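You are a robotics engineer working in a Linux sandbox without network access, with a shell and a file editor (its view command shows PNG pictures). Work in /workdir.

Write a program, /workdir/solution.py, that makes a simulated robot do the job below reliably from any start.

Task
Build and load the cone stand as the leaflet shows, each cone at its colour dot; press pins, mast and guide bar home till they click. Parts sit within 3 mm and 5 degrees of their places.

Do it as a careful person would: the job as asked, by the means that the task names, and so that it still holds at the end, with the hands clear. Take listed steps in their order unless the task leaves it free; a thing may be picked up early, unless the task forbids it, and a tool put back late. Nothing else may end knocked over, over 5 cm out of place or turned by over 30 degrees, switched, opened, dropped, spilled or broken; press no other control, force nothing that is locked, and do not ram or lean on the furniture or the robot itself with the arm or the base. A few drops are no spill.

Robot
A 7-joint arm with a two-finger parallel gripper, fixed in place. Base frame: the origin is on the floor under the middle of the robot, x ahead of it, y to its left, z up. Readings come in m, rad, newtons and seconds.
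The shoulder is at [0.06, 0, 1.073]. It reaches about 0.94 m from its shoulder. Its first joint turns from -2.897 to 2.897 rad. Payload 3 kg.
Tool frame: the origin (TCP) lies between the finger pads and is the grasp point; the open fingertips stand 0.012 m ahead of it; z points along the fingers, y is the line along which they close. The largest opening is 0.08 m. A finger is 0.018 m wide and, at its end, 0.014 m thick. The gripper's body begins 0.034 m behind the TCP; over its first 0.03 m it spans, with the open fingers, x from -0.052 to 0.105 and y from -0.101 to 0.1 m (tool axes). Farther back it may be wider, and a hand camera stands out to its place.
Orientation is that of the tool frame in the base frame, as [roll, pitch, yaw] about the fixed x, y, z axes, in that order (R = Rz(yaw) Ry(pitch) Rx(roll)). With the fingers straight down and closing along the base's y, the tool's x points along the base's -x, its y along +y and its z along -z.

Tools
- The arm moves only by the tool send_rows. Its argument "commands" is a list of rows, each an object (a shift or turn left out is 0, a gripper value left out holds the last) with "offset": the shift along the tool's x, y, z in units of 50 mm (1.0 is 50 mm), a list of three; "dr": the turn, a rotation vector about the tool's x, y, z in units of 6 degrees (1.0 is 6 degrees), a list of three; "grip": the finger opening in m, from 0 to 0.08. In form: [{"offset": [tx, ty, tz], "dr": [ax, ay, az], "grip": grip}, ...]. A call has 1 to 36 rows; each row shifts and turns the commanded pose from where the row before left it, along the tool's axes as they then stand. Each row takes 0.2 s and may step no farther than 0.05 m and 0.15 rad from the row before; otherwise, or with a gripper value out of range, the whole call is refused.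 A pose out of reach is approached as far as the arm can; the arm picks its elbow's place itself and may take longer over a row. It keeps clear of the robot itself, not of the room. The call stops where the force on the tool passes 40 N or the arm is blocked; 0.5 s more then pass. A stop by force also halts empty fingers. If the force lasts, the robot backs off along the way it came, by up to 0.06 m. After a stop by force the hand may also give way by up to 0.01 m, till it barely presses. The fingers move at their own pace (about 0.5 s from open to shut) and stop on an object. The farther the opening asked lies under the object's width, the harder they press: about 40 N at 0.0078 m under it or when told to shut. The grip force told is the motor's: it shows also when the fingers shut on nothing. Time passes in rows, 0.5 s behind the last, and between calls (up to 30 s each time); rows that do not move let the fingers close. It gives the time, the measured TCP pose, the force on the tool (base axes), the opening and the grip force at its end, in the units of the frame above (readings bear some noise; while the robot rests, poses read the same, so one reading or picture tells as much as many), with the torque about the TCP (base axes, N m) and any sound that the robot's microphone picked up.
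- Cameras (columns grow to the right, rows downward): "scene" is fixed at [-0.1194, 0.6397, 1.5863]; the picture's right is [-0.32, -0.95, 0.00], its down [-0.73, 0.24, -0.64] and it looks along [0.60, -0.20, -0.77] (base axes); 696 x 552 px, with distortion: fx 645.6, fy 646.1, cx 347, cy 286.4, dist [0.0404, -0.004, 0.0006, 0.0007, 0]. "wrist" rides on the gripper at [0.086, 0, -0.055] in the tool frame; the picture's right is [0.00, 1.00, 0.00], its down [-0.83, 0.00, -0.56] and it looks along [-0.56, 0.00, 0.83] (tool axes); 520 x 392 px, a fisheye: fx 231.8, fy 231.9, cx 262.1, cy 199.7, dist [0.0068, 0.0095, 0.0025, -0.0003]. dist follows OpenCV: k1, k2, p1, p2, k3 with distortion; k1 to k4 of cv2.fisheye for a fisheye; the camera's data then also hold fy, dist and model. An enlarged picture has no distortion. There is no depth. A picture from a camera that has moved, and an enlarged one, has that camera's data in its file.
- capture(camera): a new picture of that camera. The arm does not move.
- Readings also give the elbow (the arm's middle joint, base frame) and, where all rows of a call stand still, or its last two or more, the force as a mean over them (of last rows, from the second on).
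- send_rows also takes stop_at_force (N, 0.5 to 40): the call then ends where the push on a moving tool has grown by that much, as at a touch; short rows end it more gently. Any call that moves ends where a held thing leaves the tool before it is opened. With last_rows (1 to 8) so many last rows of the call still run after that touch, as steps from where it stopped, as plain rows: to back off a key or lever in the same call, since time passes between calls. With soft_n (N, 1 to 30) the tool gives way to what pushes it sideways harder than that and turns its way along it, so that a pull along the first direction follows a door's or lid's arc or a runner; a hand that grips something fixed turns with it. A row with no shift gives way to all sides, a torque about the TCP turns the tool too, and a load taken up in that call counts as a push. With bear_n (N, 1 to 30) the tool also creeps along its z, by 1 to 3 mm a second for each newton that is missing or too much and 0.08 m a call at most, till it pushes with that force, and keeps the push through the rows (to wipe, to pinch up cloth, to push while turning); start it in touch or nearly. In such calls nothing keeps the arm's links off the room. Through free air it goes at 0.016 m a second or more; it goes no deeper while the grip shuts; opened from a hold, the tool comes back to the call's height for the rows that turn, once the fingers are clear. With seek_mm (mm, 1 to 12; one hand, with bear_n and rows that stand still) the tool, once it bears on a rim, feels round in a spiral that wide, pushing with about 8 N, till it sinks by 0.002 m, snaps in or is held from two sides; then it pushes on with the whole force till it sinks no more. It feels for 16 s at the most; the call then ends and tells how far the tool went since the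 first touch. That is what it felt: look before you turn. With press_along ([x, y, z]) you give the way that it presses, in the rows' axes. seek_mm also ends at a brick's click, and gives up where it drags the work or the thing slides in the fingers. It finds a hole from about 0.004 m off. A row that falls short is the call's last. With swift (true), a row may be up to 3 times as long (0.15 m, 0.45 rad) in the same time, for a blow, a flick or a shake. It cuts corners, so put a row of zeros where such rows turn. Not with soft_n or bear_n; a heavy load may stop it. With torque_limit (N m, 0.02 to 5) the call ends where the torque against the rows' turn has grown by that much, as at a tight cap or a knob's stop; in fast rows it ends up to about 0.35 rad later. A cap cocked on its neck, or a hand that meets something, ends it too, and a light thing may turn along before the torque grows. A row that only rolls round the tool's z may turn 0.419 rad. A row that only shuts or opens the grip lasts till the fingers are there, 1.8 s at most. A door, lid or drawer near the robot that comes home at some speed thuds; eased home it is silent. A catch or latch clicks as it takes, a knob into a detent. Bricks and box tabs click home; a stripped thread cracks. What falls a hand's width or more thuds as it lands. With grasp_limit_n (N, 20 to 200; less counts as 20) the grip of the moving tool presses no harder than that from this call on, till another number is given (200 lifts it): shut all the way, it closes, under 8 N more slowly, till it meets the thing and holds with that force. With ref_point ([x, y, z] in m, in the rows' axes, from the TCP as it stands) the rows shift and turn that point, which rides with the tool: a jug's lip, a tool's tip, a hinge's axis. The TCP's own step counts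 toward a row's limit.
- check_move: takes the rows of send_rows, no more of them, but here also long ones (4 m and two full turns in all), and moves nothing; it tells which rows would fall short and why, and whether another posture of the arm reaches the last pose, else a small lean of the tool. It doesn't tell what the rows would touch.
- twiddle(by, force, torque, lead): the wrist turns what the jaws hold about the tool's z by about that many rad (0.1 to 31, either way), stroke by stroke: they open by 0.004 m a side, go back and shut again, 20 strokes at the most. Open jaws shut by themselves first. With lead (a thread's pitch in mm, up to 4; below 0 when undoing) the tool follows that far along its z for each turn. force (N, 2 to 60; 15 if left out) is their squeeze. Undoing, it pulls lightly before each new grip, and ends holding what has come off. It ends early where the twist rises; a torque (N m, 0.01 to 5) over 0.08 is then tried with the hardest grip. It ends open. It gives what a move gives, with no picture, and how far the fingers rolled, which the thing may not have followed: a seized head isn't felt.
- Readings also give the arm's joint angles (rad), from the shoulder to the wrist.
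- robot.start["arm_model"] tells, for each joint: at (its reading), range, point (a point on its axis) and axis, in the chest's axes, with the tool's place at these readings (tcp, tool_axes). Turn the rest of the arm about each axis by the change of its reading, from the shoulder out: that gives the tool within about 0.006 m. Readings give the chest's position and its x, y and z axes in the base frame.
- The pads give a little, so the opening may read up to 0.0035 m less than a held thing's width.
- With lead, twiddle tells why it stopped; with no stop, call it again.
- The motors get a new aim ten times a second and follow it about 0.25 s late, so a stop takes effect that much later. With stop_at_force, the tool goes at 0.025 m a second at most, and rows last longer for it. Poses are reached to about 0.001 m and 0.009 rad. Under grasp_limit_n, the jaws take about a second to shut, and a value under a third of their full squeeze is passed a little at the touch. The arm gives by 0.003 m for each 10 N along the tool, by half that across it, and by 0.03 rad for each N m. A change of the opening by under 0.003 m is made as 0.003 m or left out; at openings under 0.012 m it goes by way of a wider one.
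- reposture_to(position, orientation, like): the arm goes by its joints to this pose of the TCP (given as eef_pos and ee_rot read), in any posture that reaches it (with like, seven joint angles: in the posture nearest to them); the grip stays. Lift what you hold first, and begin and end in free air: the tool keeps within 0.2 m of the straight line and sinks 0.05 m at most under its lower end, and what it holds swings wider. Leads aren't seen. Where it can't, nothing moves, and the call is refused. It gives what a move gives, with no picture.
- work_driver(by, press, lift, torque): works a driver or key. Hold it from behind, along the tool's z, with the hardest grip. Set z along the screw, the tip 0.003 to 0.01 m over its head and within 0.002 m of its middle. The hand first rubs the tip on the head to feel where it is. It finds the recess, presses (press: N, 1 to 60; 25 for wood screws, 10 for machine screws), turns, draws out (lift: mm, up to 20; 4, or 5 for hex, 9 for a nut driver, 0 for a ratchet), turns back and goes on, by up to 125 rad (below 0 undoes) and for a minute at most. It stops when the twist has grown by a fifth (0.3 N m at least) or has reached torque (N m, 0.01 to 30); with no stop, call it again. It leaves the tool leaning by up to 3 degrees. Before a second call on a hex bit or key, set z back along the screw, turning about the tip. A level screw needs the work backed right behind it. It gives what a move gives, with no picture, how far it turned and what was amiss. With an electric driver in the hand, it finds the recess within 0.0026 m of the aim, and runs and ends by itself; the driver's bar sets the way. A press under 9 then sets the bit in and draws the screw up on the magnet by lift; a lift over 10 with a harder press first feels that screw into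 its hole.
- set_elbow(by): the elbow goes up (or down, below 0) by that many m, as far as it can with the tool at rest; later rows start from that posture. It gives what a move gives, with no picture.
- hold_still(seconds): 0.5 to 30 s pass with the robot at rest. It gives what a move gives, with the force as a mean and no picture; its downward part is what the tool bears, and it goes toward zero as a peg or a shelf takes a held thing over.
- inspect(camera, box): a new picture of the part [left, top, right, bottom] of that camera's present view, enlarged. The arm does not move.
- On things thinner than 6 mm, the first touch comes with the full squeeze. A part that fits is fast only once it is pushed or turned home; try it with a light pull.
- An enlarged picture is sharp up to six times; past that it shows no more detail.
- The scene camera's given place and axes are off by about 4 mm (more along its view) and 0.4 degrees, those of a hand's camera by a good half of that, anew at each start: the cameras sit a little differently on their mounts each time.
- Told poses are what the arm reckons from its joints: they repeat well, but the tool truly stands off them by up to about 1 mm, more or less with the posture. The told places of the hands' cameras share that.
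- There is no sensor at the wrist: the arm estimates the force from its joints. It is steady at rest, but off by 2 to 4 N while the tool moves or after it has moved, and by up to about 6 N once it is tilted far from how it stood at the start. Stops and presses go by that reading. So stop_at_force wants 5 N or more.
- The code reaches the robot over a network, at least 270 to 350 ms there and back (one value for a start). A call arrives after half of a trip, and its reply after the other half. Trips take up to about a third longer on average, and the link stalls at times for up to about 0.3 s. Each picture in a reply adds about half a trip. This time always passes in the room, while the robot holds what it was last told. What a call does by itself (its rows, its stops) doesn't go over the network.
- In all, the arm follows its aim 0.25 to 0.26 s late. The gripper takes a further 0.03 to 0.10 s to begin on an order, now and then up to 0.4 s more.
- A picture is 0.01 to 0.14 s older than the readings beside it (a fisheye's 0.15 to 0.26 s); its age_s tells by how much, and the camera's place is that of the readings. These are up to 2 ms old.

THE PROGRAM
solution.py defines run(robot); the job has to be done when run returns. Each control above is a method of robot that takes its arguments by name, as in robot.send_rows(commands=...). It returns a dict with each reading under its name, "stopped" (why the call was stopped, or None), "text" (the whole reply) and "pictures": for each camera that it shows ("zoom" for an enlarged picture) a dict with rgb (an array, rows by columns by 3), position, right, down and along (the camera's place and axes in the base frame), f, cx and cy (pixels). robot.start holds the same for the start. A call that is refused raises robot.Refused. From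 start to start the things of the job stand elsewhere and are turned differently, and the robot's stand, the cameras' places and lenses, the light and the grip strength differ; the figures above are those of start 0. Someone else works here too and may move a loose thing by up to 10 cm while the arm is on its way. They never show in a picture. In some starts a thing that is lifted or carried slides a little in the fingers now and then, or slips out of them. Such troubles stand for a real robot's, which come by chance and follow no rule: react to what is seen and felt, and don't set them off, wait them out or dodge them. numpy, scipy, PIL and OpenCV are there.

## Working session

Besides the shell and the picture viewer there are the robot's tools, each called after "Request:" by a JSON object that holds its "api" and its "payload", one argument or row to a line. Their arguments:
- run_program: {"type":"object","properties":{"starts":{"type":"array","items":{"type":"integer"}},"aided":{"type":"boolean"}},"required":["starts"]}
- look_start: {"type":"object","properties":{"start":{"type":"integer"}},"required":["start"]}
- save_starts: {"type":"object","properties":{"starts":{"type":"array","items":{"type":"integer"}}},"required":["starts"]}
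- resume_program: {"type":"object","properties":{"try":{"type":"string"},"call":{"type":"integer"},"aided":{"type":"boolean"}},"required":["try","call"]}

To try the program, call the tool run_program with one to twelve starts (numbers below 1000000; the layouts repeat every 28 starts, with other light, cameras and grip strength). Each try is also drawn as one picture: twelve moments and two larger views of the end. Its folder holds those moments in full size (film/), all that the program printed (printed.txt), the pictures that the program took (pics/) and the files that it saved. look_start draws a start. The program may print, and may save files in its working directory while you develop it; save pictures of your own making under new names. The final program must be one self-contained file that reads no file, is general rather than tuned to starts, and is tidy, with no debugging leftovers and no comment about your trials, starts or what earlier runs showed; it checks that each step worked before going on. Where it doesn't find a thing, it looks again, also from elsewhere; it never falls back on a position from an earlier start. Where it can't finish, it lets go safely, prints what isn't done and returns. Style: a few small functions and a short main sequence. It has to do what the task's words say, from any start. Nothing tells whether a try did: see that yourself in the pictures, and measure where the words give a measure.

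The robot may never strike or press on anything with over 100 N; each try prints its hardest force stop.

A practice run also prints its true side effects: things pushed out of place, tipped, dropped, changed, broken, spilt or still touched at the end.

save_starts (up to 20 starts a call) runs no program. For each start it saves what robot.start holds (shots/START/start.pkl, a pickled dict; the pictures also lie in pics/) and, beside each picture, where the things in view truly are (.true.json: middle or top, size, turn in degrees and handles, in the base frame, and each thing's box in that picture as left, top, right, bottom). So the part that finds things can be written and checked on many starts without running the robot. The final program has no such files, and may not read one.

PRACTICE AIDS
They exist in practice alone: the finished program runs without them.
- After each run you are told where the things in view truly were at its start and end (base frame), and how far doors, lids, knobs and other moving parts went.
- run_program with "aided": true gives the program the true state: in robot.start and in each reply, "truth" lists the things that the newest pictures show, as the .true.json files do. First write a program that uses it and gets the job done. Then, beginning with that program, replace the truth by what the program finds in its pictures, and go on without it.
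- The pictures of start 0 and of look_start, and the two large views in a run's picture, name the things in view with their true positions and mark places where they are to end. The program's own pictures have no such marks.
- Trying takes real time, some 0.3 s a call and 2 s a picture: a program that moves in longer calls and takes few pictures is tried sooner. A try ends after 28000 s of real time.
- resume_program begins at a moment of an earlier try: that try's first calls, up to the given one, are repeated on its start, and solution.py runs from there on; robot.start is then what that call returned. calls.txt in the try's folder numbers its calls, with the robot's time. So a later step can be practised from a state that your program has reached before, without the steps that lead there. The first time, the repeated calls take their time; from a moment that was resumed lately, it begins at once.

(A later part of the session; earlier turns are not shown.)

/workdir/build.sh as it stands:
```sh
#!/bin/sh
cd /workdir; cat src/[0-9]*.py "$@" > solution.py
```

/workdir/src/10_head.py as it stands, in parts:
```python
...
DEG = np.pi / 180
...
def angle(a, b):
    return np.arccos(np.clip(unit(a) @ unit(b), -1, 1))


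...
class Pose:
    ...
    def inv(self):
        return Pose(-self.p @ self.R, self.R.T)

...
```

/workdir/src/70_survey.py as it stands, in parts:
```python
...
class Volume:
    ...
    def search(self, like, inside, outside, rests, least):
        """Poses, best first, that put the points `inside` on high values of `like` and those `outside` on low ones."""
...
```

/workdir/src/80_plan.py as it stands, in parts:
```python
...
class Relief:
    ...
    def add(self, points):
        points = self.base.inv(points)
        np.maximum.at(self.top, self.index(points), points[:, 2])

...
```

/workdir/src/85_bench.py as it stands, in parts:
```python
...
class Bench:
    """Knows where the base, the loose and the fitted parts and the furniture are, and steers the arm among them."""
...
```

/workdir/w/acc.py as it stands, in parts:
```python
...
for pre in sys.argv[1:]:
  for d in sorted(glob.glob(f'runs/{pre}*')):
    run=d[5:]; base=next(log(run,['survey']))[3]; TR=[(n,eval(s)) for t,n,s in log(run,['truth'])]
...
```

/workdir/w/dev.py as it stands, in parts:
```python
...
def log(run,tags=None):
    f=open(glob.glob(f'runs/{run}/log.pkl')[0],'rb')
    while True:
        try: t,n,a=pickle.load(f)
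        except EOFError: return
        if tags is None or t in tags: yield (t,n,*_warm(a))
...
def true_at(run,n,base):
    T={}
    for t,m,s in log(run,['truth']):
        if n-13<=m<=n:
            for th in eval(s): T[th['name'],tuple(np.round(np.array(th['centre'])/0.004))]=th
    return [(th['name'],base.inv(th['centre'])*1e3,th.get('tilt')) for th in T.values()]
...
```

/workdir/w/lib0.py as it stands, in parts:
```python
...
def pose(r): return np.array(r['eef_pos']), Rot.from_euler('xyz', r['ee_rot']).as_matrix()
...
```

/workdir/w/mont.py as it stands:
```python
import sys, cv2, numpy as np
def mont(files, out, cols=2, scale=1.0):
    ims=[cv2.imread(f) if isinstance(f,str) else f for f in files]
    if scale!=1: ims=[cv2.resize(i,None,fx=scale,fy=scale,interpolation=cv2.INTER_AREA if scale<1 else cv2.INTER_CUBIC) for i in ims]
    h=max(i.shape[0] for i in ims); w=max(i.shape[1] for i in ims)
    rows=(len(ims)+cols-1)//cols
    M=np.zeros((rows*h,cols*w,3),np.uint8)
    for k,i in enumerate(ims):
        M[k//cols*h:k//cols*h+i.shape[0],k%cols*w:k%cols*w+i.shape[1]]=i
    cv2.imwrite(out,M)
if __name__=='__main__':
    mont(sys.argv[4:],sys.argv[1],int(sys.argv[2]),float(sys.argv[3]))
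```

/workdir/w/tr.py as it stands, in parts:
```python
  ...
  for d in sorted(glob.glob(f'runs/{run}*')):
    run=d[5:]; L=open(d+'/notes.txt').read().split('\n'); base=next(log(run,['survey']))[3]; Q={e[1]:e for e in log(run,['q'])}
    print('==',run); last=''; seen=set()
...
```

```bash
cd /workdir; cat > w/dbg.py <<'E'


import pickle, traceback
np.set_printoptions(precision=1,suppress=True,linewidth=200)
_N=[0]; _B=[None]; _DROP=[None]; _RNG=[None]; _LEFT=[0]
_INJECT={}; _MOST=0
def note(*a):
    with open('notes.txt','a') as f: print(f'[{_N[0]}]',*[round(x,4) if isinstance(x,float) else x for x in a],file=f)
def tell(p):
    b=_B[0].base
    return p.kind.name[:4].strip()+'(%.0f,%.0f,%.0f|%.0f^%.0f)'%(*b.inv(p.middle)*1e3,angle(p.pose.axis,Z)/DEG,np.arctan2(*(b.R.T@p.pose.R@p.kind.long_way)[1::-1])/DEG)
def _cold(x):
    if isinstance(x,View): return ('view',dict(x.__dict__,told=(x.told.p,x.told.R),pose=(x.pose.p,x.pose.R),blurs={},rgb=cv2.imencode('.png',x.rgb)[1],hidden=np.packbits(x.hidden),shape=x.hidden.shape))
    if isinstance(x,Pose): return ('pose',(x.p,x.R))
    if isinstance(x,Part): return ('part',(x.kind.name,x.pose.p,x.pose.R))
    if isinstance(x,(list,tuple)): return ('list',[_cold(y) for y in x])
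    return ('raw',x)
def keep(tag,*a):
    with open('log.pkl','ab') as f: pickle.dump((tag,_N[0],_cold(a)),f)
_init=Bench.__init__
def _new(s,r): _init(s,r); _B[0]=s
Bench.__init__=_new
_pick=pick
def pick(bench,part,grasp):
    _DROP[0]=None
    _pick(bench,part,grasp)
    if _LEFT[0]>0 and _RNG[0].random()<_INJECT.get(part.kind.name.split()[-1],0): _DROP[0]=int(_RNG[0].integers(2,12)); _LEFT[0]-=1
class _Spy:
    def __init__(s,r): s.r=r; s.start=r.start
    def __getattr__(s,name):
        def call(**k):
            drop=name=='send_rows' and _DROP[0] is not None
            if drop:
                rows=[dict(r) for r in k['commands']]; i=min(_DROP[0],len(rows)-1); _DROP[0]=None
                rows[i]['grip']=min(_B[0].arm.opening+0.014,0.08); k=dict(commands=rows[:i+2]); note('  INJECT',i,'of',len(rows))
            r=getattr(s.r,name)(**k); _N[0]+=1
            if drop: r=dict(r,stopped='injected',gripper_force=0.0)
            if r.get('stopped') and 'as was asked' not in r['stopped']: note('  STOPPED',r['stopped'][:200])
            if r.get('heard'): note('  HEARD',r['heard'])
            for key in r:
                if 'reach' in key: note('  REACH',key,r[key])
            if 'joint angles' in r: keep('q',name,list(r['joint angles']),list(r['eef_pos']),list(r['ee_rot']),r['gripper_width'],r['gripper_force'],r['time_s'])
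            if r.get('truth'): keep('truth',str(r['truth']))
            return r
        return call
_run=run
def run(robot):
    _RNG[0]=np.random.default_rng(int(robot.start['pictures']['wrist']['rgb'].sum())); _LEFT[0]=_MOST
    try: _run(_Spy(robot))
    except Exception: print(traceback.format_exc()[-900:])
E
cat > w/inj.py <<'E'
_INJECT=dict(pin=0.3,pad=0.2,holder=0.25,cone=0.25,mast=0.4,bar=0.3); _MOST=5
E
./build.sh w/dbg.py w/inj.py; python3 -c "import solution"
```

```text
(no output)
```

Request:
{"api": "run_program", "payload": {
  "starts": [33,36,38,39,40,41],
  "aided": true
}}

```text
start 33: the program ran to its end; ended at 580 s after 290 calls; force stops 0; side effects: none; picture: runs/017_start33/film.png
truly, at the start (base frame, m): felt pad middle [0.703, 0.449, 0.76], turned -45.0 degrees; cone holder middle [0.486, 0.353, 0.769], turned 55.0 degrees; overlock cone middle [0.15, 0.636, 0.804], turned 92.0 degrees; felt pad middle [0.769, 0.384, 0.76], turned -45.0 degrees; cone holder middle [0.682, 0.526, 0.769], turned -67.0 degrees; overlock cone middle [0.332, 0.743, 0.804], turned -45.0 degrees; felt pad middle [0.64, 0.385, 0.76], turned -45.0 degrees; cone holder middle [0.565, 0.312, 0.769], turned -171.0 degrees; overlock cone middle [0.257, 0.684, 0.804], turned -46.0 degrees; felt pad middle [0.705, 0.32, 0.76], turned -45.0 degrees; cone holder middle [0.415, 0.404, 0.769], turned 82.0 degrees; overlock cone middle [0.225, 0.766, 0.804], turned -52.0 degrees; spool pin middle [0.279, 0.548, 0.791], turned -45.0 degrees; spool pin middle [0.315, 0.513, 0.791], turned -45.0 degrees; spool pin middle [0.35, 0.477, 0.791], turned -45.0 degrees; spool pin middle [0.385, 0.442, 0.791], turned -45.0 degrees
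truly, at the end (base frame, m): felt pad middle [0.703, 0.449, 0.76], turned -45.0 degrees; cone holder middle [0.486, 0.353, 0.769], turned 55.0 degrees; overlock cone middle [0.15, 0.636, 0.804], turned 92.0 degrees; felt pad middle [0.769, 0.384, 0.76], turned -45.0 degrees; cone holder middle [0.682, 0.526, 0.769], turned -67.0 degrees; overlock cone middle [0.332, 0.743, 0.804], turned -45.0 degrees; felt pad middle [0.64, 0.385, 0.76], turned -45.0 degrees; cone holder middle [0.565, 0.312, 0.769], turned -171.0 degrees; overlock cone middle [0.257, 0.684, 0.804], turned -46.0 degrees; felt pad middle [0.705, 0.32, 0.76], turned -45.0 degrees; cone holder middle [0.444, 0.386, 0.769], turned 81.0 degrees; spool pin middle [0.474, 0.497, 0.798], turned -74.0 degrees; spool pin middle [0.444, 0.418, 0.753], turned 84.0 degrees; spool pin middle [0.419, 0.552, 0.798], turned -45.0 degrees; spool pin middle [0.364, 0.607, 0.798], turned -47.0 degrees; guide mast middle [0.654, 0.499, 0.854], turned -45.0 degrees
not done: 3 the arm was stopped on its way; none is in sight and within reach; none is in sight and within reach; none is in sight and within reach; the arm was stopped on its way

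start 36: the program ran to its end; ended at 1392 s after 734 calls; force stops 0; side effects: none; picture: runs/017_start36/film.png
truly, at the start (base frame, m): felt pad middle [0.598, 0.414, 0.76], turned -45.0 degrees; cone holder middle [0.335, 0.359, 0.769], turned -144.0 degrees; overlock cone middle [0.094, 0.691, 0.804], turned 151.0 degrees; felt pad middle [0.663, 0.349, 0.76], turned -45.0 degrees; cone holder middle [0.452, 0.315, 0.769], turned 164.0 degrees; overlock cone middle [0.236, 0.682, 0.804], turned -146.0 degrees; felt pad middle [0.534, 0.35, 0.76], turned -45.0 degrees; cone holder middle [0.484, 0.242, 0.769], turned -180.0 degrees; overlock cone middle [0.117, 0.595, 0.804], turned -158.0 degrees; felt pad middle [0.599, 0.285, 0.76], turned -45.0 degrees; cone holder middle [0.563, 0.103, 0.755], turned -55.0 degrees; overlock cone middle [0.124, 0.817, 0.804], turned 155.0 degrees; spool pin middle [0.173, 0.513, 0.791], turned -45.0 degrees; spool pin middle [0.209, 0.477, 0.791], turned -45.0 degrees; spool pin middle [0.244, 0.442, 0.791], turned -45.0 degrees; spool pin middle [0.279, 0.407, 0.791], turned -45.0 degrees
truly, at the end (base frame, m): felt pad middle [0.368, 0.462, 0.775], turned -98.0 degrees; overlock cone middle [0.258, 0.572, 0.834], turned 163.0 degrees; felt pad middle [0.258, 0.572, 0.775], turned 19.0 degrees; overlock cone middle [0.313, 0.517, 0.834], turned -158.0 degrees; felt pad middle [0.312, 0.517, 0.775], turned 12.0 degrees; overlock cone middle [0.369, 0.463, 0.834], turned -158.0 degrees; felt pad middle [0.423, 0.407, 0.775], turned 16.0 degrees; overlock cone middle [0.424, 0.406, 0.834], turned 158.0 degrees; guide mast middle [0.381, 0.53, 0.86], turned 135.0 degrees; thread guide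 bar middle [0.381, 0.53, 0.967], turned -45.0 degrees; cone stand base middle [0.352, 0.501, 0.765], turned -45.0 degrees; cone stand kit board middle [0.35, 0.499, 0.757], turned -45.0 degrees
done

start 38: the program ran to its end; ended at 772 s after 437 calls; force stops 0; side effects: none; picture: runs/017_start38/film.png
truly, at the start (base frame, m): felt pad middle [0.703, 0.449, 0.76], turned -45.0 degrees; cone holder middle [0.413, 0.413, 0.769], turned -114.0 degrees; overlock cone middle [0.2, 0.791, 0.804], turned 71.0 degrees; felt pad middle [0.769, 0.384, 0.76], turned -45.0 degrees; cone holder middle [0.521, 0.33, 0.769], turned -54.0 degrees; overlock cone middle [0.332, 0.743, 0.804], turned -45.0 degrees; felt pad middle [0.64, 0.385, 0.76], turned -45.0 degrees; cone holder middle [0.595, 0.313, 0.769], turned -60.0 degrees; overlock cone middle [0.159, 0.631, 0.804], turned 32.0 degrees; felt pad middle [0.705, 0.32, 0.76], turned -45.0 degrees; cone holder middle [0.616, 0.203, 0.769], turned -93.0 degrees; overlock cone middle [0.301, 0.832, 0.804], turned -16.0 degrees; spool pin middle [0.279, 0.548, 0.791], turned -45.0 degrees; spool pin middle [0.315, 0.513, 0.791], turned -45.0 degrees; spool pin middle [0.35, 0.477, 0.791], turned -45.0 degrees; spool pin middle [0.385, 0.442, 0.791], turned -45.0 degrees
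truly, at the end (base frame, m): felt pad middle [0.703, 0.449, 0.76], turned -45.0 degrees; cone holder middle [0.413, 0.413, 0.769], turned -114.0 degrees; overlock cone middle [0.2, 0.791, 0.804], turned 71.0 degrees; felt pad middle [0.769, 0.384, 0.76], turned -45.0 degrees; cone holder middle [0.521, 0.33, 0.769], turned -54.0 degrees; overlock cone middle [0.332, 0.743, 0.804], turned -45.0 degrees; felt pad middle [0.64, 0.385, 0.76], turned -45.0 degrees; cone holder middle [0.595, 0.313, 0.769], turned -60.0 degrees; overlock cone middle [0.159, 0.631, 0.804], turned 32.0 degrees; felt pad middle [0.705, 0.32, 0.76], turned -45.0 degrees; cone holder middle [0.616, 0.203, 0.769], turned -93.0 degrees; overlock cone middle [0.301, 0.832, 0.804], turned -16.0 degrees; spool pin middle [0.357, 0.532, 0.753], turned 64.0 degrees; spool pin middle [0.4, 0.497, 0.77], turned 153.0 degrees; spool pin middle [0.364, 0.607, 0.798], turned -45.0 degrees; spool pin middle [0.335, 0.52, 0.753], turned 45.0 degrees
not done: 1 the arm was stopped on its way; the arm was stopped on its way; the arm was stopped on its way; none is in sight and within reach; none is in sight and within reach

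start 39: the program ran to its end; ended at 1113 s after 559 calls; force stops 0; side effects: none; picture: runs/017_start39/film.png
truly, at the start (base frame, m): felt pad middle [0.597, 0.414, 0.76], turned -45.0 degrees; cone holder middle [0.353, 0.333, 0.769], turned -103.0 degrees; overlock cone middle [0.04, 0.718, 0.804], turned -145.0 degrees; felt pad middle [0.662, 0.349, 0.76], turned -45.0 degrees; cone holder middle [0.403, 0.304, 0.769], turned -45.0 degrees; overlock cone middle [0.252, 0.721, 0.804], turned 98.0 degrees; felt pad middle [0.534, 0.35, 0.76], turned -45.0 degrees; cone holder middle [0.445, 0.241, 0.769], turned -45.0 degrees; overlock cone middle [0.116, 0.594, 0.804], turned -103.0 degrees; felt pad middle [0.599, 0.285, 0.76], turned -45.0 degrees; cone holder middle [0.509, 0.164, 0.769], turned -22.0 degrees; overlock cone middle [0.094, 0.791, 0.804], turned 144.0 degrees; spool pin middle [0.173, 0.513, 0.791], turned -45.0 degrees; spool pin middle [0.209, 0.477, 0.791], turned -45.0 degrees; spool pin middle [0.244, 0.442, 0.791], turned -45.0 degrees; spool pin middle [0.279, 0.407, 0.791], turned -45.0 degrees
truly, at the end (base frame, m): felt pad middle [0.597, 0.414, 0.76], turned -45.0 degrees; cone holder middle [0.353, 0.333, 0.769], turned -103.0 degrees; overlock cone middle [0.04, 0.718, 0.804], turned -145.0 degrees; felt pad middle [0.662, 0.349, 0.76], turned -45.0 degrees; cone holder middle [0.403, 0.304, 0.769], turned -45.0 degrees; overlock cone middle [0.252, 0.721, 0.804], turned 98.0 degrees; felt pad middle [0.534, 0.35, 0.76], turned -45.0 degrees; cone holder middle [0.445, 0.241, 0.769], turned -45.0 degrees; overlock cone middle [0.116, 0.594, 0.804], turned -103.0 degrees; felt pad middle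 [0.599, 0.285, 0.76], turned -45.0 degrees; cone holder middle [0.509, 0.164, 0.769], turned -22.0 degrees; overlock cone middle [0.094, 0.791, 0.804], turned 144.0 degrees; spool pin middle [0.196, 0.557, 0.753], turned 6.0 degrees; spool pin middle [0.312, 0.517, 0.799], turned -56.0 degrees; spool pin middle [0.368, 0.462, 0.798], turned -29.0 degrees; spool pin middle [0.257, 0.572, 0.798], turned -20.0 degrees
not done: 3 none is in sight and within reach; none is in sight and within reach; none is in sight and within reach; none is in sight and within reach; none is in sight and within reach

start 40: the program ran to its end; ended at 771 s after 429 calls; force stops 0; side effects: none; picture: runs/017_start40/film.png
truly, at the start (base frame, m): felt pad middle [0.739, 0.414, 0.76], turned -45.0 degrees; cone holder middle [0.468, 0.369, 0.769], turned -122.0 degrees; overlock cone middle [0.189, 0.716, 0.804], turned 134.0 degrees; felt pad middle [0.804, 0.349, 0.76], turned -45.0 degrees; cone holder middle [0.609, 0.225, 0.769], turned 75.0 degrees; overlock cone middle [0.351, 0.663, 0.804], turned 14.0 degrees; felt pad middle [0.675, 0.35, 0.76], turned -45.0 degrees; cone holder middle [0.643, 0.289, 0.769], turned -2.0 degrees; overlock cone middle [0.263, 0.569, 0.804], turned -168.0 degrees; felt pad middle [0.74, 0.285, 0.76], turned -45.0 degrees; cone holder middle [0.676, 0.185, 0.769], turned 80.0 degrees; overlock cone middle [0.367, 0.772, 0.804], turned 113.0 degrees; spool pin middle [0.315, 0.513, 0.791], turned -45.0 degrees; spool pin middle [0.35, 0.477, 0.791], turned -45.0 degrees; spool pin middle [0.385, 0.442, 0.791], turned -45.0 degrees; spool pin middle [0.421, 0.407, 0.791], turned -45.0 degrees
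truly, at the end (base frame, m): felt pad middle [0.739, 0.414, 0.76], turned -45.0 degrees; cone holder middle [0.468, 0.369, 0.769], turned -122.0 degrees; overlock cone middle [0.189, 0.716, 0.804], turned 134.0 degrees; felt pad middle [0.804, 0.349, 0.76], turned -45.0 degrees; cone holder middle [0.609, 0.225, 0.769], turned 75.0 degrees; overlock cone middle [0.351, 0.663, 0.804], turned 14.0 degrees; felt pad middle [0.675, 0.35, 0.76], turned -45.0 degrees; cone holder middle [0.643, 0.289, 0.769], turned -2.0 degrees; overlock cone middle [0.553, 0.278, 0.804], turned 158.0 degrees; felt pad middle [0.74, 0.285, 0.76], turned -45.0 degrees; cone holder middle [0.676, 0.185, 0.769], turned 80.0 degrees; overlock cone middle [0.367, 0.772, 0.804], turned 113.0 degrees; spool pin middle [0.271, 0.589, 0.753], turned -45.0 degrees; spool pin middle [0.51, 0.462, 0.798], turned 30.0 degrees; spool pin middle [0.454, 0.516, 0.798], turned -30.0 degrees; spool pin middle [0.399, 0.572, 0.798], turned -42.0 degrees
not done: 3 the arm was stopped on its way; none is in sight and within reach; none is in sight and within reach

start 41: the program ran to its end; ended at 1577 s after 837 calls; force stops 0; side effects: none; picture: runs/017_start41/film.png
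truly, at the start (base frame, m): felt pad middle [0.704, 0.308, 0.76], turned -45.0 degrees; cone holder middle [0.445, 0.252, 0.769], turned 56.0 degrees; overlock cone middle [0.208, 0.642, 0.804], turned -104.0 degrees; felt pad middle [0.769, 0.243, 0.76], turned -45.0 degrees; cone holder middle [0.544, 0.188, 0.769], turned -158.0 degrees; overlock cone middle [0.335, 0.614, 0.804], turned 151.0 degrees; felt pad middle [0.64, 0.244, 0.76], turned -45.0 degrees; cone holder middle [0.593, 0.149, 0.769], turned 52.0 degrees; overlock cone middle [0.274, 0.559, 0.804], turned -144.0 degrees; felt pad middle [0.705, 0.179, 0.76], turned -45.0 degrees; cone holder middle [0.781, 0.145, 0.765], turned 111.0 degrees; overlock cone middle [0.297, 0.714, 0.804], turned 12.0 degrees; spool pin middle [0.279, 0.407, 0.791], turned -45.0 degrees; spool pin middle [0.315, 0.371, 0.791], turned -45.0 degrees; spool pin middle [0.35, 0.336, 0.791], turned -45.0 degrees; spool pin middle [0.385, 0.301, 0.791], turned -45.0 degrees
truly, at the end (base frame, m): felt pad middle [0.53, 0.3, 0.775], turned -8.0 degrees; overlock cone middle [0.364, 0.467, 0.834], turned -121.0 degrees; felt pad middle [0.419, 0.41, 0.775], turned 23.0 degrees; overlock cone middle [0.42, 0.41, 0.834], turned 178.0 degrees; felt pad middle [0.474, 0.355, 0.775], turned -68.0 degrees; overlock cone middle [0.475, 0.356, 0.834], turned -169.0 degrees; felt pad middle [0.364, 0.466, 0.775], turned 112.0 degrees; overlock cone middle [0.53, 0.3, 0.834], turned -67.0 degrees; guide mast middle [0.487, 0.424, 0.86], turned -45.0 degrees; thread guide bar middle [0.487, 0.424, 0.967], turned -45.0 degrees; cone stand base middle [0.458, 0.394, 0.765], turned -45.0 degrees; cone stand kit board middle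 [0.456, 0.393, 0.757], turned -45.0 degrees
done
```

```bash
cd /workdir; cat > w/ev.py <<'E'
# ev.py RUN... : the troubles and what followed
import sys,glob,re
for pre in sys.argv[1:]:
  for d in sorted(glob.glob(f'runs/{pre}*')):
    L=open(d+'/notes.txt').read().replace(' \n      ','\n@').split('\n'); print('==',d[5:],open(d+'/printed.txt').read()[-60:].strip()); pick=''; seen=set(); odd=False
    for l in L:
        if 'PICK' in l:
            pick=l; m=re.search(r'\|(\d+)\^.*cost (\S+)',l); odd=int(m[1])>3 or float(m[2])>3
            if odd: print('  ',l)
        elif 'INJECT' in l or 'left the tool' in l: print('  ',pick.split(' cost')[0] if not odd else '',re.sub(r'\s+',' ',l)[:45])
        elif l.startswith('@'):
            q=float(l.split()[-1]); key=re.sub(r'\d\b','',l.split('->')[0])
            if q>0.15 and key not in seen: print('        ',l[1:])
            seen.add(key)
        elif 'TROUBLE' in l and 'stopped on' not in l: print('  ',l[:60])
        elif ('STOPPED' in l and 'injected' not in l and 'sank' not in l) or 'REACH' in l: print('  ',l[:110])
        elif odd and re.search(r'\] (pick|grip|hand|down|check|seek)',l): print('      ',l[:125])
E
python3 w/ev.py 017_start36 017_start41
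```

```text
== 017_start36 done
   [106] PICK felt(327,38,-11|0^100) [112] STOPPED stopped in row 8: the held thin
         felt(327,38,-11|0^100) -> felt(307,38,-10|17^100) 0.71
         felt(-39,0,4|0^-0) -> felt(-36,-13,3|132^-39) 0.17
         felt(305,40,4|0^-0) -> felt(307,38,-10|17^-0) 0.72
         felt(-380,-240,-18|0^-0) -> felt(-372,-233,0|134^35) 0.20
   [187] PICK felt(307,38,-10|17^-175) cost 1.42 rise 0 5 7
       [189] pick q 0.66 [ 0.5  0.1 -0.9] 0.2823
       [192] grip 0.0479 3.7 [-0.8  0.3  0.4]
       [195] hand q 0.62 0.62 [ 0.9  0.1 -0.3] [ 1.  -0.1 -0.3] [ 0.9  0.6 -0. ] 0.0479 3.2
       [198] down 65.6 of 30.9 [-0.8  0.3] [-0.6, 0.6, -0.8] False -165 10
       [200] hand q 0.69 0.69 [ 0.1 -0.1 -0.6] [ 0.2  0.  -0.6] [-0.7  0.6  0. ] 0.0479 3.2
       [202] down 38.6 of 30.9 [-0.1  0. ] [-1.9, 0.2, -1.4] False 60 9
       [205] check q 0.70 [ 0.4 -0.2 -0.4] [-0.1  0.  57.3]
   [218] PICK hold(88,-95,-2|0^-154) [223] INJECT 8 of 13
         hold(88,-95,-2|0^-154) -> hold(76,-87,-6|99^111) 0.63
         hold(-39,0,28|0^-98) -> hold(-53,-24,23|136^11) 0.18
         hold(75,-85,-2|0^0) -> hold(75,-86,-6|97^108) 0.67
         hold(-410,-190,20|0^0) -> hold(-418,-201,3|87^-91) 0.19
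         hold(75,-85,-5|90^110) -> hold(76,-86,-7|98^110) 0.68
         hold(565,250,16|90^60) -> hold(565,252,20|31^90) 0.35
   [282] PICK hold(202,-44,-2|0^-8) [287] INJECT 11 of 16
         hold(-0,-5,-2|0^0) -> hold(0,-6,-4|179^-163) 0.27
         hold(-350,-205,20|0^0) -> hold(-353,-203,1|87^-90) 0.24
         hold(5,-10,16|90^-30) -> hold(1,-6,28|0^6) 0.69
         hold(-385,-205,-15|90^170) -> hold(-385,-198,-15|55^-90) 0.21
   [346] PICK hold(1,-6,28|0^6) [351] INJECT 8 of 16
         hold(1,-6,28|0^6) -> hold(-17,-2,28|0^-71) 0.64
         hold(-10,-5,20|0^0) -> hold(-17,-2,28|0^-58) 0.64
         hold(-405,-190,20|0^0) -> hold(-393,-201,10|87^-89) 0.21
         hold(-10,-5,16|90^-10) -> hold(-15,-0,12|42^175) 0.23
   [410] PICK hold(-17,-2,28|0^-58) [415] INJECT 9 of 12
         hold(-17,-2,28|0^-58) -> hold(-28,-1,12|110^-0) 0.27
         hold(-40,0,20|0^0) -> hold(-39,0,28|0^-151) 0.58
         hold(-395,-195,16|90^-30) -> hold(-404,-202,9|92^90) 0.17
   [474] PICK hold(431,-115,-17|98^-11) cost 5.51 rise 3 -11 48
       [477] pick q 0.57 [-1.5 -0.   3.5] 2.2283
       [480] grip 0.0314 28.8 [ 0.  -0.   0.6]
       [483] hand q 0.62 0.62 [-2.   0.1  1.1] [-1.2  0.   0.1] [0.1 2.7 0. ] 0.0314 28.7
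       [486] down 23.7 of 23.7 [ 0.3 -0. ] [-2.2, -0.3, -0.5] False 150 53
       [489] check q 0.55 [-0.5  0.  -0.5] [ 0.2  0.1 57.3]
   [489] PICK hold(76,-86,-7|98^110) cost 3.06 rise 10 108 15
       [491] pick q 0.51 [-0.5 -0.4  0. ] 0.6489
       [494] grip 0.0319 28.8 [-0.1 -0.5  0.7]
    [494] INJECT 5 of 33
         hold(80,-100,-4|90^-90) -> hold(87,-80,10|39^29) 0.17
         hold(105,-70,-2|0^0) -> hold(103,-69,-12|92^125) 0.32
         hold(105,-65,-5|90^120) -> hold(106,-67,-6|97^128) 0.63
   [551] PICK hold(106,-67,-6|97^128) cost 6.43 rise 10 130 15
       [553] pick q 0.49 [ 0.1 -0.1 -0.8] 0.5885
       [556] grip 0.035 29.3 [0.  0.2 0.2]
       [560] hand q 0.41 0.41 [-0.5  0.3 -0.3] [-0.5  0.1 -0.7] [-2.9  2.  -0.2] 0.035 29.1
       [565] check q 0.44 [-5.3 -4.   1.1] [  3.6 -56.8  -6.5]
   [565] PICK hold(96,-104,-5|97^-86) cost 3.59 rise 2 96 6
       [567] pick q 0.60 [-0.1 -0.7 -1.9] 1.5134
       [570] grip 0.0304 28.8 [0.1 0.3 0.4]
       [572] hand q 0.49 0.49 [ 0.9  0.5 -1.3] [ 1.   0.4 -1.8] [-1.5 -1.2  0. ] 0.0304 28.6
       [577] check q 0.55 [-2.5 -1.9 -0.5] [ -0.2 -56.8  -7.4]
   [577] PICK hold(77,-102,-7|97^-90) cost 2.40 rise 8 89 10
       [579] pick q 0.62 [ 0.3 -0.  -0.2] 0.3902
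       [582] grip 0.031 28.3 [ 0.  -0.5  0.4]
       [584] hand q 0.53 0.53 [-0.1 -0.4 -0.1] [-0.1 -0.  -0.3] [ 4.4 -0.5 -0. ] 0.031 29.1
       [589] check q 0.55 [-1.1 -2.5 -0.4] [ -0.2 -56.8  -7.3]
   [589] PICK hold(79,-102,-7|97^-90) cost 6.54 rise 14 -92 49
       [594] pick q 0.55 [-0.1  1.1  2.5] 2.3694
       [597] grip 0.0268 28.6 [-0.2 -0.3  1.5]
       [601] hand q 0.43 0.53 [ 1.5 -0.   1.6] [ 1.6 -1.1  1.5] [4.2 0.3 0.6] 0.0268 29.0
       [603] down 1.3 of 0.0 [4.5 0.5] [0.1, -3.4, 0.0] False 180 50
       [606] check q 0.43 [-1.2 -0.7 -0.2] [ 0.3  0.1 57.3]
== 017_start41 done
   [98] TROUBLE it does not go in
         pin(-134,-102,21|0^135) -> pin(-135,-101,21|0^87) 0.69
         pin(117,0,27|0^-0) -> pin(110,5,40|13^148) 0.21
         pin(451,104,0|137^71) -> pin(449,112,-5|47^-123) 0.21
         pin(601,131,-33|75^-166) -> pin(598,135,-32|80^-171) 0.30
   [213] PICK felt(235,128,-11|0^122) [218] INJECT 10 of 29
         felt(205,100,-28|0^-0) -> felt(204,99,-18|0^-0) 0.78
         felt(-425,-235,-18|0^-0) -> felt(-424,-237,-16|152^7) 0.23
   [263] PICK mast(166,129,83|0^155) cost 5.16 rise 0 -180 30
       [266] pick q 0.51 [-1.8  0.5  0.4] 0.4441
       [269] grip 0.008 36.4 [ 0.2 -0.5  0.9]
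       [272] hand q 0.78 0.78 [ 3.2 -0.2 -1.6] [ 0.9 -0.1 -0.3] [-0.  -0.8  0. ] 0.008 35.9
       [277] check q 0.54 [-0.  -0.5  1.5] [ -0.  -57.3   0.9]
   [277] PICK felt(204,99,-18|0^80) [283] STOPPED stopped in row 4: the held thin
   [291] PICK hold(92,-93,-2|0^0) [296] INJECT 5 of 16
         hold(-118,1,28|0^171) -> hold(-134,-17,15|103^-0) 0.21
         hold(100,-70,-12|0^-0) -> hold(104,-72,-14|129^-155) 0.26
         hold(-435,-205,-2|0^-0) -> hold(-423,-205,3|89^-90) 0.20
         hold(100,-65,-5|90^100) -> hold(101,-64,-6|98^95) 0.62
         hold(-420,-205,16|90^-20) -> hold(-402,-203,30|89^-90) 0.21
   [355] PICK hold(269,-61,-2|0^-1) [360] INJECT 10 of 20
         hold(50,-95,-12|0^-0) -> hold(52,-91,-6|99^66) 0.62
         hold(50,-95,-5|90^70) -> hold(52,-91,-6|98^67) 0.63
         hold(565,250,17|90^60) -> hold(565,254,14|33^90) 0.23
   [434] PICK hold(406,69,-7|19^-3) cost 1.17 rise 0 56 17
       [436] pick q 0.55 [-1.5  0.2  1.5] 0.926
       [439] grip 0.0322 36.1 [ 0.  -0.3  0.3]
       [441] hand q 0.67 0.67 [-0.1 -0.  -0.3] [-0.1 -0.  -0.3] [ 0. -0.  0.] 0.0322 35.7
       [443] down 8.5 of 7.8 [-0.4 -0.2] [1.7, -0.4, -0.6] False 75 11
       [446] check q 0.51 [-0.2 -0.4  0.7] [-0.1 -0.4 57.3]
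   [446] PICK hold(101,-64,-6|98^95) cost 8.68 rise 13 80 29
       [448] pick q 0.45 [5.5 1.1 2.3] 3.9102
       [451] grip 0.0291 36.2 [-0.4  0.1  0.3]
       [455] hand q 0.47 0.50 [ 2.1 -1.3  1.7] [ 1.9 -2.8  1.5] [-5.1  0.7 -0.4] 0.0291 36.0
       [460] check q 0.50 [-5.4  3.6  1.2] [-36.3 -43.8  -7. ]
   [460] PICK hold(136,-118,-5|97^-130) cost 9.03 rise 9 -142 45
       [462] pick q 0.65 [ 0.4  0.7 -0.9] 1.2753
       [465] grip 0.0314 35.8 [-0.3 -0.8 -0.5]
       [469] hand q 0.36 0.36 [-0.3 -0.2  0.2] [-1.2 -0.4  1.3] [ 0.9 -3.2  0. ] 0.0314 35.7
       [474] down 49.2 of 25.4 [-0.5 -0.1] [1.3, 0.5, 0.9] False 150 49
       [476] hand q 0.49 0.49 [1.6 0.2 2.1] [2.2 0.6 1.4] [-1.3  2.  -0. ] 0.0314 35.5
       [478] down 46.0 of 21.9 [ 0.3 -0.2] [0.2, 0.8, 1.0] False 150 51
       [482] hand q 0.34 0.57 [ 0.6  1.1 -3.7] [ 0.2 -0.9 -3.4] [ 6.5 -1.1  0.5] 0.0314 35.4
       [488] seek stopped in row 2: it sank and bears again, or is held from two sides; the commanded pose is now the measured one
       [488] down 0.2 of 29.1 [2.1 0.6] [1.3, 1.7, 1.5] False -135 50
       [491] check q 0.49 [-0.9 -1.  -0.3] [ 0.2  0.2 57.3]
   [491] PICK hold(52,-91,-6|98^67) cost 9.41 rise 13 64 41
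       [495] pick q 0.47 [-0.3  0.2  0.6] 0.875
       [498] grip 0.0342 36.2 [ 1.2 -0.9  0.7]
    [498] INJECT 2 of 36
         hold(52,-91,-6|98^67) -> hold(42,-61,-23|68^90) 0.24
         hold(117,1,28|0^-109) -> hold(104,-12,12|63^-172) 0.20
         hold(100,-115,-2|0^-0) -> hold(107,-117,-14|46^-19) 0.25
         hold(100,-110,-5|90^70) -> hold(100,-109,-6|98^76) 0.66
         hold(555,245,17|90^60) -> hold(544,244,28|57^124) 0.21
   [555] PICK hold(100,-109,-6|98^76) cost 9.20 rise 11 74 41
       [557] pick q 0.46 [-0.4 -0.2 -0.6] 0.3479
       [560] grip 0.035 34.9 [0.3 0.7 1.2]
       [564] hand q 0.44 0.47 [ 4.1 -0.6  3.8] [ 2.3 -0.6  6.1] [ -0.5 -15.2   0. ] 0.0344 32.6
       [568] hand q 0.38 0.51 [-6.5 -0.1 -2.6] [-3.5  0.5 -6.4] [-3.8 14.1 -0.8] 0.0344 32.9
       [572] hand q 0.45 0.61 [3.9 0.9 3.9] [2.3 1.2 5.9] [ -2.1 -14.9   0.2] 0.0344 32.0
   [572] TROUBLE it keeps turning in the fingers
         hold(100,-109,-6|98^76) -> hold(98,-107,-6|98^73) 0.65
         hold(95,-110,-12|0^-0) -> hold(98,-107,-6|98^73) 0.65
         hold(100,-110,-5|90^80) -> hold(98,-107,-6|98^73) 0.65
         hold(-420,-200,16|90^-10) -> hold(-398,-205,11|89^-90) 0.22
   [634] PICK hold(98,-107,-6|98^73) cost 9.20 rise 11 71 41
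       [636] pick q 0.46 [-0.3  0.1 -0.2] 0.3436
       [639] grip 0.0358 36.0 [-0.3  0.1  0.1]
       [644] hand q 0.46 0.46 [-1.2 -0.2 -0.4] [-1.3  0.3 -0.3] [-4.9 -0.7 -0. ] 0.0358 36.3
       [649] down 31.6 of 31.7 [-0.3 -0.1] [2.7, 2.8, 1.1] False 180 59
       [652] check q 0.47 [-0.6 -0.4  0.8] [ 0.2  0.2 57.3]
   [667] PICK purp(-352,15,33|0^-0) [674] INJECT 6 of 16
         purp(-352,15,33|0^-0) -> purp(-353,15,33|0^122) 0.60
         purp(-118,1,63|0^171) -> purp(-131,-2,45|20^-169) 0.22
   [778] PICK mast(-200,-41,-13|89^-90) cost 4.82 rise 6 -90 59
       [781] pick q 0.61 [-0.   0.8  1. ] 1.0528
       [784] grip 0.0074 35.8 [ 0.1  0.3 -0.4]
       [788] hand q 0.46 0.46 [-4.1 -0.1  3. ] [-0.5  0.2  0.9] [-0.1  1.2  0. ] 0.0074 35.8
       [791] down 1.6 of 0.0 [-0.1  0.5] [1.4, 1.6, -0.5] False 180 31
       [794] check q 0.49 [-1.6 -0.3  1.5] [ 0.2  0.2 57.3]
```

```bash
cd /workdir; sed -i "s/if q>0.15 and key not in seen/if q>0.28 and key not in seen/; s/key=re.sub(r'\\\\d\\\\b','',l.split('->')\[0\])/key=re.sub(r'\\\\d\\\\b','',l.split('->')[1].split('^')[0])/" w/ev.py; grep -n "key=" w/ev.py; python3 w/ev.py 017_start33 017_start38 017_start39 017_start40; cat > w/t34.py <<'E'
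exec(open('w/dev.py').read())
ims=[]
for run in ('017_start33','017_start38','017_start39','017_start40'):
    S=list(log(run,['survey']))[-1]; n,views,base=S[1:4]; v=views[2] if '33' not in run else views[3]
    print(run,[(np.round(c).tolist(),t) for nm,c,t in true_at(run,n,base) if 'pin' in nm and c[2]<15])
    ims.append(cv2.resize(v.rgb[20:250,70:450,::-1],None,fx=1.8,fy=1.8,interpolation=cv2.INTER_CUBIC))
mont(ims,'w/a.png',2,1)
E
python3 w/t34.py
```

```text
12:            q=float(l.split()[-1]); key=re.sub(r'\d\b','',l.split('->')[1].split('^')[0])
== 017_start33 s in sight and within reach; the arm was stopped on its way
   [54] PICK pin(-134,-102,20|0^168) [59] INJECT 3 of 13
         pin(-134,-102,20|0^168) -> pin(-135,-101,21|0^-91) 0.70
   [120] PICK pin(-84,-102,20|1^165) [125] INJECT 6 of 13
         pin(73,-75,-19|93^34) -> pin(73,-78,-20|91^39) 0.47
         pin(72,-52,7|66^-166) -> pin(65,-45,-1|89^0) 0.39
   [170] TROUBLE none is in sight and within reach
         pin(68,-52,9|115^12) -> pin(90,-45,-0|91^-179) 0.42
   [208] TROUBLE none is in sight and within reach
   [246] TROUBLE none is in sight and within reach
         pin(74,-78,-20|91^-141) -> pin(73,-76,-18|89^-141) 0.48
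         pin(68,-51,11|116^11) -> pin(90,-45,-0|89^-180) 0.42
   [284] PICK hold(63,-107,-2|0^-178) [289] INJECT 4 of 14
== 017_start38 n sight and within reach; none is in sight and within reach
   [18] PICK pin(16,-102,21|0^139) [23] INJECT 5 of 12
         pin(-76,-85,-12|87^-180) -> pin(-76,-85,-18|89^-179) 0.32
   [66] PICK pin(-134,-101,21|0^-106) [71] INJECT 5 of 10
         pin(-117,-33,1|88^-105) -> pin(-119,-35,4|90^-98) 0.64
         pin(-96,-21,-60|144^37) -> pin(-102,-28,-38|32^-135) 0.30
   [135] TROUBLE it does not go in
         pin(-34,-101,21|0^112) -> pin(-35,-101,20|0^-7) 0.69
         pin(-70,-44,1|88^-1) -> pin(-77,-45,-1|91^0) 0.46
         pin(-40,-45,4|87^-2) -> pin(-76,-45,-1|89^1) 0.48
   [213] PICK pin(-84,-102,21|0^130) [218] INJECT 4 of 10
         pin(-119,-35,4|90^-98) -> pin(-122,-35,4|90^-111) 0.64
   [275] PICK pin(-122,-35,4|90^-111) cost 5.26 rise 3 69 30
       [277] pick q 0.59 [0.2 0.4 0.2] 0.1362
       [280] grip 0.0069 41.4 [ 0.1 -0.6  0.5]
    [280] INJECT 3 of 34
         pin(-15,-51,-2|117^-114) -> pin(-13,-51,-1|65^70) 0.56
   [325] PICK pin(-122,-34,4|90^-111) cost 5.39 rise 5 69 30
       [327] pick q 0.59 [ 0.1  0.6 -0.5] 0.6639
       [330] grip 0.0069 41.6 [ 0.8 -0.5 -0. ]
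    [330] INJECT 6 of 34
         pin(-122,-34,4|90^-111) -> pin(-116,-44,-8|75^91) 0.29
         pin(-67,-56,-17|98^-164) -> pin(-70,-58,-18|90^19) 0.50
         pin(-83,-52,10|112^11) -> pin(-56,-45,-1|90^179) 0.42
   [375] TROUBLE none is in sight and within reach
         pin(-76,-85,-18|89^-179) -> pin(-76,-82,-17|90^180) 0.47
         pin(-56,-45,-1|90^179) -> pin(-69,-58,-18|90^18) 0.50
         pin(-76,-70,-50|123^12) -> pin(-82,-74,-43|58^-169) 0.31
         pin(-45,-87,-10|89^-180) -> pin(-76,-83,-10|100^3) 0.45
   [437] TROUBLE none is in sight and within reach
== 017_start39 n sight and within reach; none is in sight and within reach
   [18] PICK pin(16,-101,20|0^153) [23] INJECT 10 of 12
         pin(-117,0,27|0^0) -> pin(-117,1,38|1^95) 0.77
         pin(-108,2,2|14^-180) -> pin(-117,-0,2|1^66) 0.34
   [105] PICK pin(-35,-102,20|0^124) [110] INJECT 9 of 11
         pin(0,-1,15|121^9) -> pin(4,-0,16|111^-1) 0.59
         pin(16,13,-11|47^-149) -> pin(4,-0,16|69^179) 0.63
   [181] TROUBLE it does not go in
         pin(-134,-102,20|0^158) -> pin(-135,-102,21|0^-3) 0.67
         pin(-2,-7,16|66^-179) -> pin(4,1,16|69^180) 0.62
   [253] TROUBLE it does not go in
         pin(-149,-54,-21|91^143) -> pin(-151,-55,-20|91^-40) 0.53
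         pin(98,-40,-9|90^-180) -> pin(114,-42,-7|81^-176) 0.36
   [303] PICK pin(4,-0,16|69^179) cost 2.08 rise 10 179 11
       [305] pick q 0.45 [0.4 1.3 0.3] 0.5696
       [308] grip 0.0066 31.2 [ 0.   0.1 -2.8]
    [308] INJECT 5 of 36
         pin(4,-0,16|69^179) -> pin(18,-3,4|90^169) 0.64
   [355] PICK pin(18,-3,4|90^169) cost 2.73 rise 12 -11 20
       [358] pick q 0.51 [-0.2 -0.6  0.2] 0.3378
       [361] grip 0.0066 31.0 [-0.3  0.2 -2.6]
       [366] hand q 0.27 0.45 [-0.2 -0.4  0.3] [-0.7 -0.5  1.9] [-0.3  1.3 -0. ] 0.0066 31.0
       [371] check q 0.26 [-0.8 -1.  -0.9] [57.3 -0.6  0.8]
   [371] PICK pin(239,-21,-18|89^-1) cost 5.33 rise 13 -1 39
       [374] pick q 0.40 [1.4 1.4 0.2] 0.81
       [377] grip 0.0066 30.5 [-0.5 -0.5 -2.9]
       [380] hand q 0.59 0.59 [ 0.1 -0.4  0.2] [0.  0.1 0.2] [-0.5 -0.   0. ] 0.0066 31.2
       [382] down 0.7 of 0.0 [-0.  -0.1] [-1.3, 2.8, 8.8] False -180 50
       [385] check q 0.62 [-1.1 -0.4  0.9] [ 0.1  0.2 57.3]
   [401] TROUBLE none is in sight and within reach
         pin(-150,-54,-19|86^-37) -> pin(-150,-55,-19|93^-40) 0.53
   [439] TROUBLE none is in sight and within reach
         pin(-149,-52,-58|144^-27) -> pin(-127,-74,-20|91^142) 0.36
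   [479] TROUBLE none is in sight and within reach
   [519] TROUBLE none is in sight and within reach
   [559] TROUBLE none is in sight and within reach
== 017_start40 n sight and within reach; none is in sight and within reach
   [55] PICK pin(-84,-102,21|0^-82) [60] INJECT 8 of 12
         pin(65,27,1|91^38) -> pin(65,26,4|88^45) 0.60
   [121] TROUBLE it does not go in
         pin(-136,-63,-1|88^97) -> pin(-137,-62,1|96^-85) 0.56
         pin(-147,-18,-71|29^-72) -> pin(-145,-26,-33|9^33) 0.31
   [169] PICK pin(65,26,4|88^45) cost 2.12 rise 11 -135 12
       [171] pick q 0.42 [-2.8  0.8  0.4] 0.6418
       [174] grip 0.0065 35.3 [-0.7  0.  -2.7]
       [178] hand q 0.51 0.61 [1.  0.1 1.7] [ 1.5  0.  -0.8] [-0.3 -2.   0. ] 0.0065 35.0
       [183] check q 0.57 [0.5 0.1 0.2] [ -0.2 -57.3  -0.1]
   [183] PICK pin(200,-100,-18|90^-90) cost 6.03 rise 13 90 30
       [185] pick q 0.69 [ 0.2 -1.2  0.1] 0.1448
       [188] grip 0.0067 34.8 [-0.2 -0.2 -2. ]
       [191] hand q 0.71 0.71 [ 1.2  0.1 -0.6] [ 0.7  0.3 -1.5] [-0.3 -0.8  0. ] 0.0067 34.6
       [195] down 4.0 of 0.0 [-0.   0.2] [-0.1, 1.6, -4.4] False -30 61
       [198] check q 0.71 [0.1 0.3 0.8] [ 0.1  0.3 57.3]
   [229] PICK pin(-137,-62,1|96^-85) cost 1.62 rise 7 95 6
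       [233] pick q 0.52 [ 0.2 -1.2 -0.1] 0.2539
       [236] grip 0.0065 35.0 [-0.  -0.6  2. ]
       [240] hand q 0.54 0.54 [ 0.8  0.2 -0.7] [ 0.8  0.2 -0.6] [-0.2  0.1  0. ] 0.0065 35.0
       [245] check q 0.41 [-0.3  1.3 -0. ] [  0.1 -57.3   0.3]
   [245] PICK pin(-220,-79,-18|90^-90) cost 2.88 rise 10 90 0
       [247] pick q 0.31 [0.1 0.4 0.1] 0.4217
       [250] grip 0.0065 35.0 [ 0.7 -0.6 -2.2]
       [254] hand q 0.52 0.52 [1.4 0.2 0.6] [ 1.4  0.2 -0.5] [-0.2 -0.8  0. ] 0.0065 35.1
       [259] check q 0.40 [-0.2  1.1 -0. ] [  0.1 -57.3   0.5]
   [259] PICK pin(-220,-79,-18|90^-90) cost 2.88 rise 10 90 0
       [261] pick q 0.34 [-0.3 -0.4  0.1] 0.4938
       [264] grip 0.0065 35.2 [-0.1 -0.3 -1.4]
       [268] hand q 0.50 0.50 [ 1.8  0.2 -1.4] [ 1.8  0.2 -0.8] [-0.1  0.4  0. ] 0.0065 34.6
       [273] check q 0.41 [ 0.4 -0.6  2.8] [ -0.  -57.2  -3.2]
   [273] PICK pin(-220,-81,-18|93^-90) cost 4.48 rise 10 90 3
       [275] pick q 0.25 [-0.1  4.  -2.1] 1.8399
       [278] grip 0.0065 34.7 [-0.8 -0.8  0. ]
       [282] hand q 0.35 0.39 [ 1.4  0.1 -2. ] [ 1.4  0.1 -0.9] [-0.6  1.4 -0. ] 0.0065 35.5
       [287] check q 0.38 [-0.   0.6 -0.3] [ -0.  -57.3   0.6]
   [287] PICK pin(-220,-79,-18|89^-90) cost 2.88 rise 10 90 1
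       [289] pick q 0.22 [ 0.5 -0.2  0.4] 1.57
       [292] grip 0.0065 34.9 [ 0.5 -0.4 -2.1]
       [296] hand q 0.51 0.51 [0.9 0.2 0.3] [0.9 0.2 0.1] [-0.1 -0.2 -0. ] 0.0065 35.2
       [301] check q 0.42 [ 0.1 -1.5  2.5] [  0.1 -57.2  -3.2]
   [301] PICK pin(-220,-81,-18|93^-90) cost 4.50 rise 11 90 3
       [303] pick q 0.26 [-0.1  4.4 -2. ] 1.5389
       [306] grip 0.0065 34.8 [ 0.5 -0.3  0.4]
       [310] hand q 0.37 0.37 [ 1.   0.1 -2.1] [ 1.   0.1 -1.1] [-0.1  1.4  0. ] 0.0065 34.9
       [315] check q 0.32 [-0.4  0.3  0.3] [  0.2 -57.3  -0.1]
   [315] PICK pin(-220,-80,-18|90^-90) cost 2.89 rise 10 90 0
       [317] pick q 0.30 [0.  0.5 0.1] 0.6779
       [320] grip 0.0065 34.8 [-0.1  0.1 -1.8]
       [324] hand q 0.52 0.53 [ 2.   0.1 -0.6] [ 2.   0.1 -1.1] [-0.1 -0.4  0. ] 0.0065 35.0
       [329] check q 0.40 [-0.3  1.5  0.1] [  0.1 -57.3   0.3]
   [329] PICK pin(-220,-78,-18|90^-90) cost 2.88 rise 10 90 0
       [331] pick q 0.33 [0.2 0.4 0.1] 0.3837
       [334] grip 0.0065 35.0 [ 0.9  0.2 -1.9]
       [338] hand q 0.54 0.54 [ 0.9  0.2 -0.1] [ 0.9  0.2 -1.2] [-0.2 -0.9  0. ] 0.0065 35.4
       [343] check q 0.39 [ 0.1  1.8 -0.2] [  0.1 -57.3   1. ]
   [343] PICK pin(-220,-78,-17|89^-90) cost 2.46 rise 9 90 1
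       [345] pick q 0.22 [-1.5 -0.5  0.6] 1.3785
       [348] grip 0.0065 34.6 [-0.   0.1 -1.6]
    [348] INJECT 5 of 6
         pin(-220,-78,-17|89^-90) -> pin(-221,-78,-19|89^-90) 0.49
         pin(-220,-80,-18|90^-90) -> pin(-221,-78,-20|89^-90) 0.48
         pin(-220,-77,-21|93^92) -> pin(-221,-78,-19|90^-90) 0.49
   [391] TROUBLE none is in sight and within reach
         pin(-221,-78,-19|90^-90) -> pin(-221,-78,-20|90^-90) 0.49
   [429] TROUBLE none is in sight and within reach
017_start33 [([73.0, -78.0, -19.0], 90)]
017_start38 [([-70.0, -58.0, -18.0], 90), ([-15.0, -52.0, -1.0], 65), ([-77.0, -82.0, -18.0], 90)]
017_start39 [([-150.0, -54.0, -19.0], 90)]
017_start40 [([-219.0, -79.0, -19.0], 90)]
```

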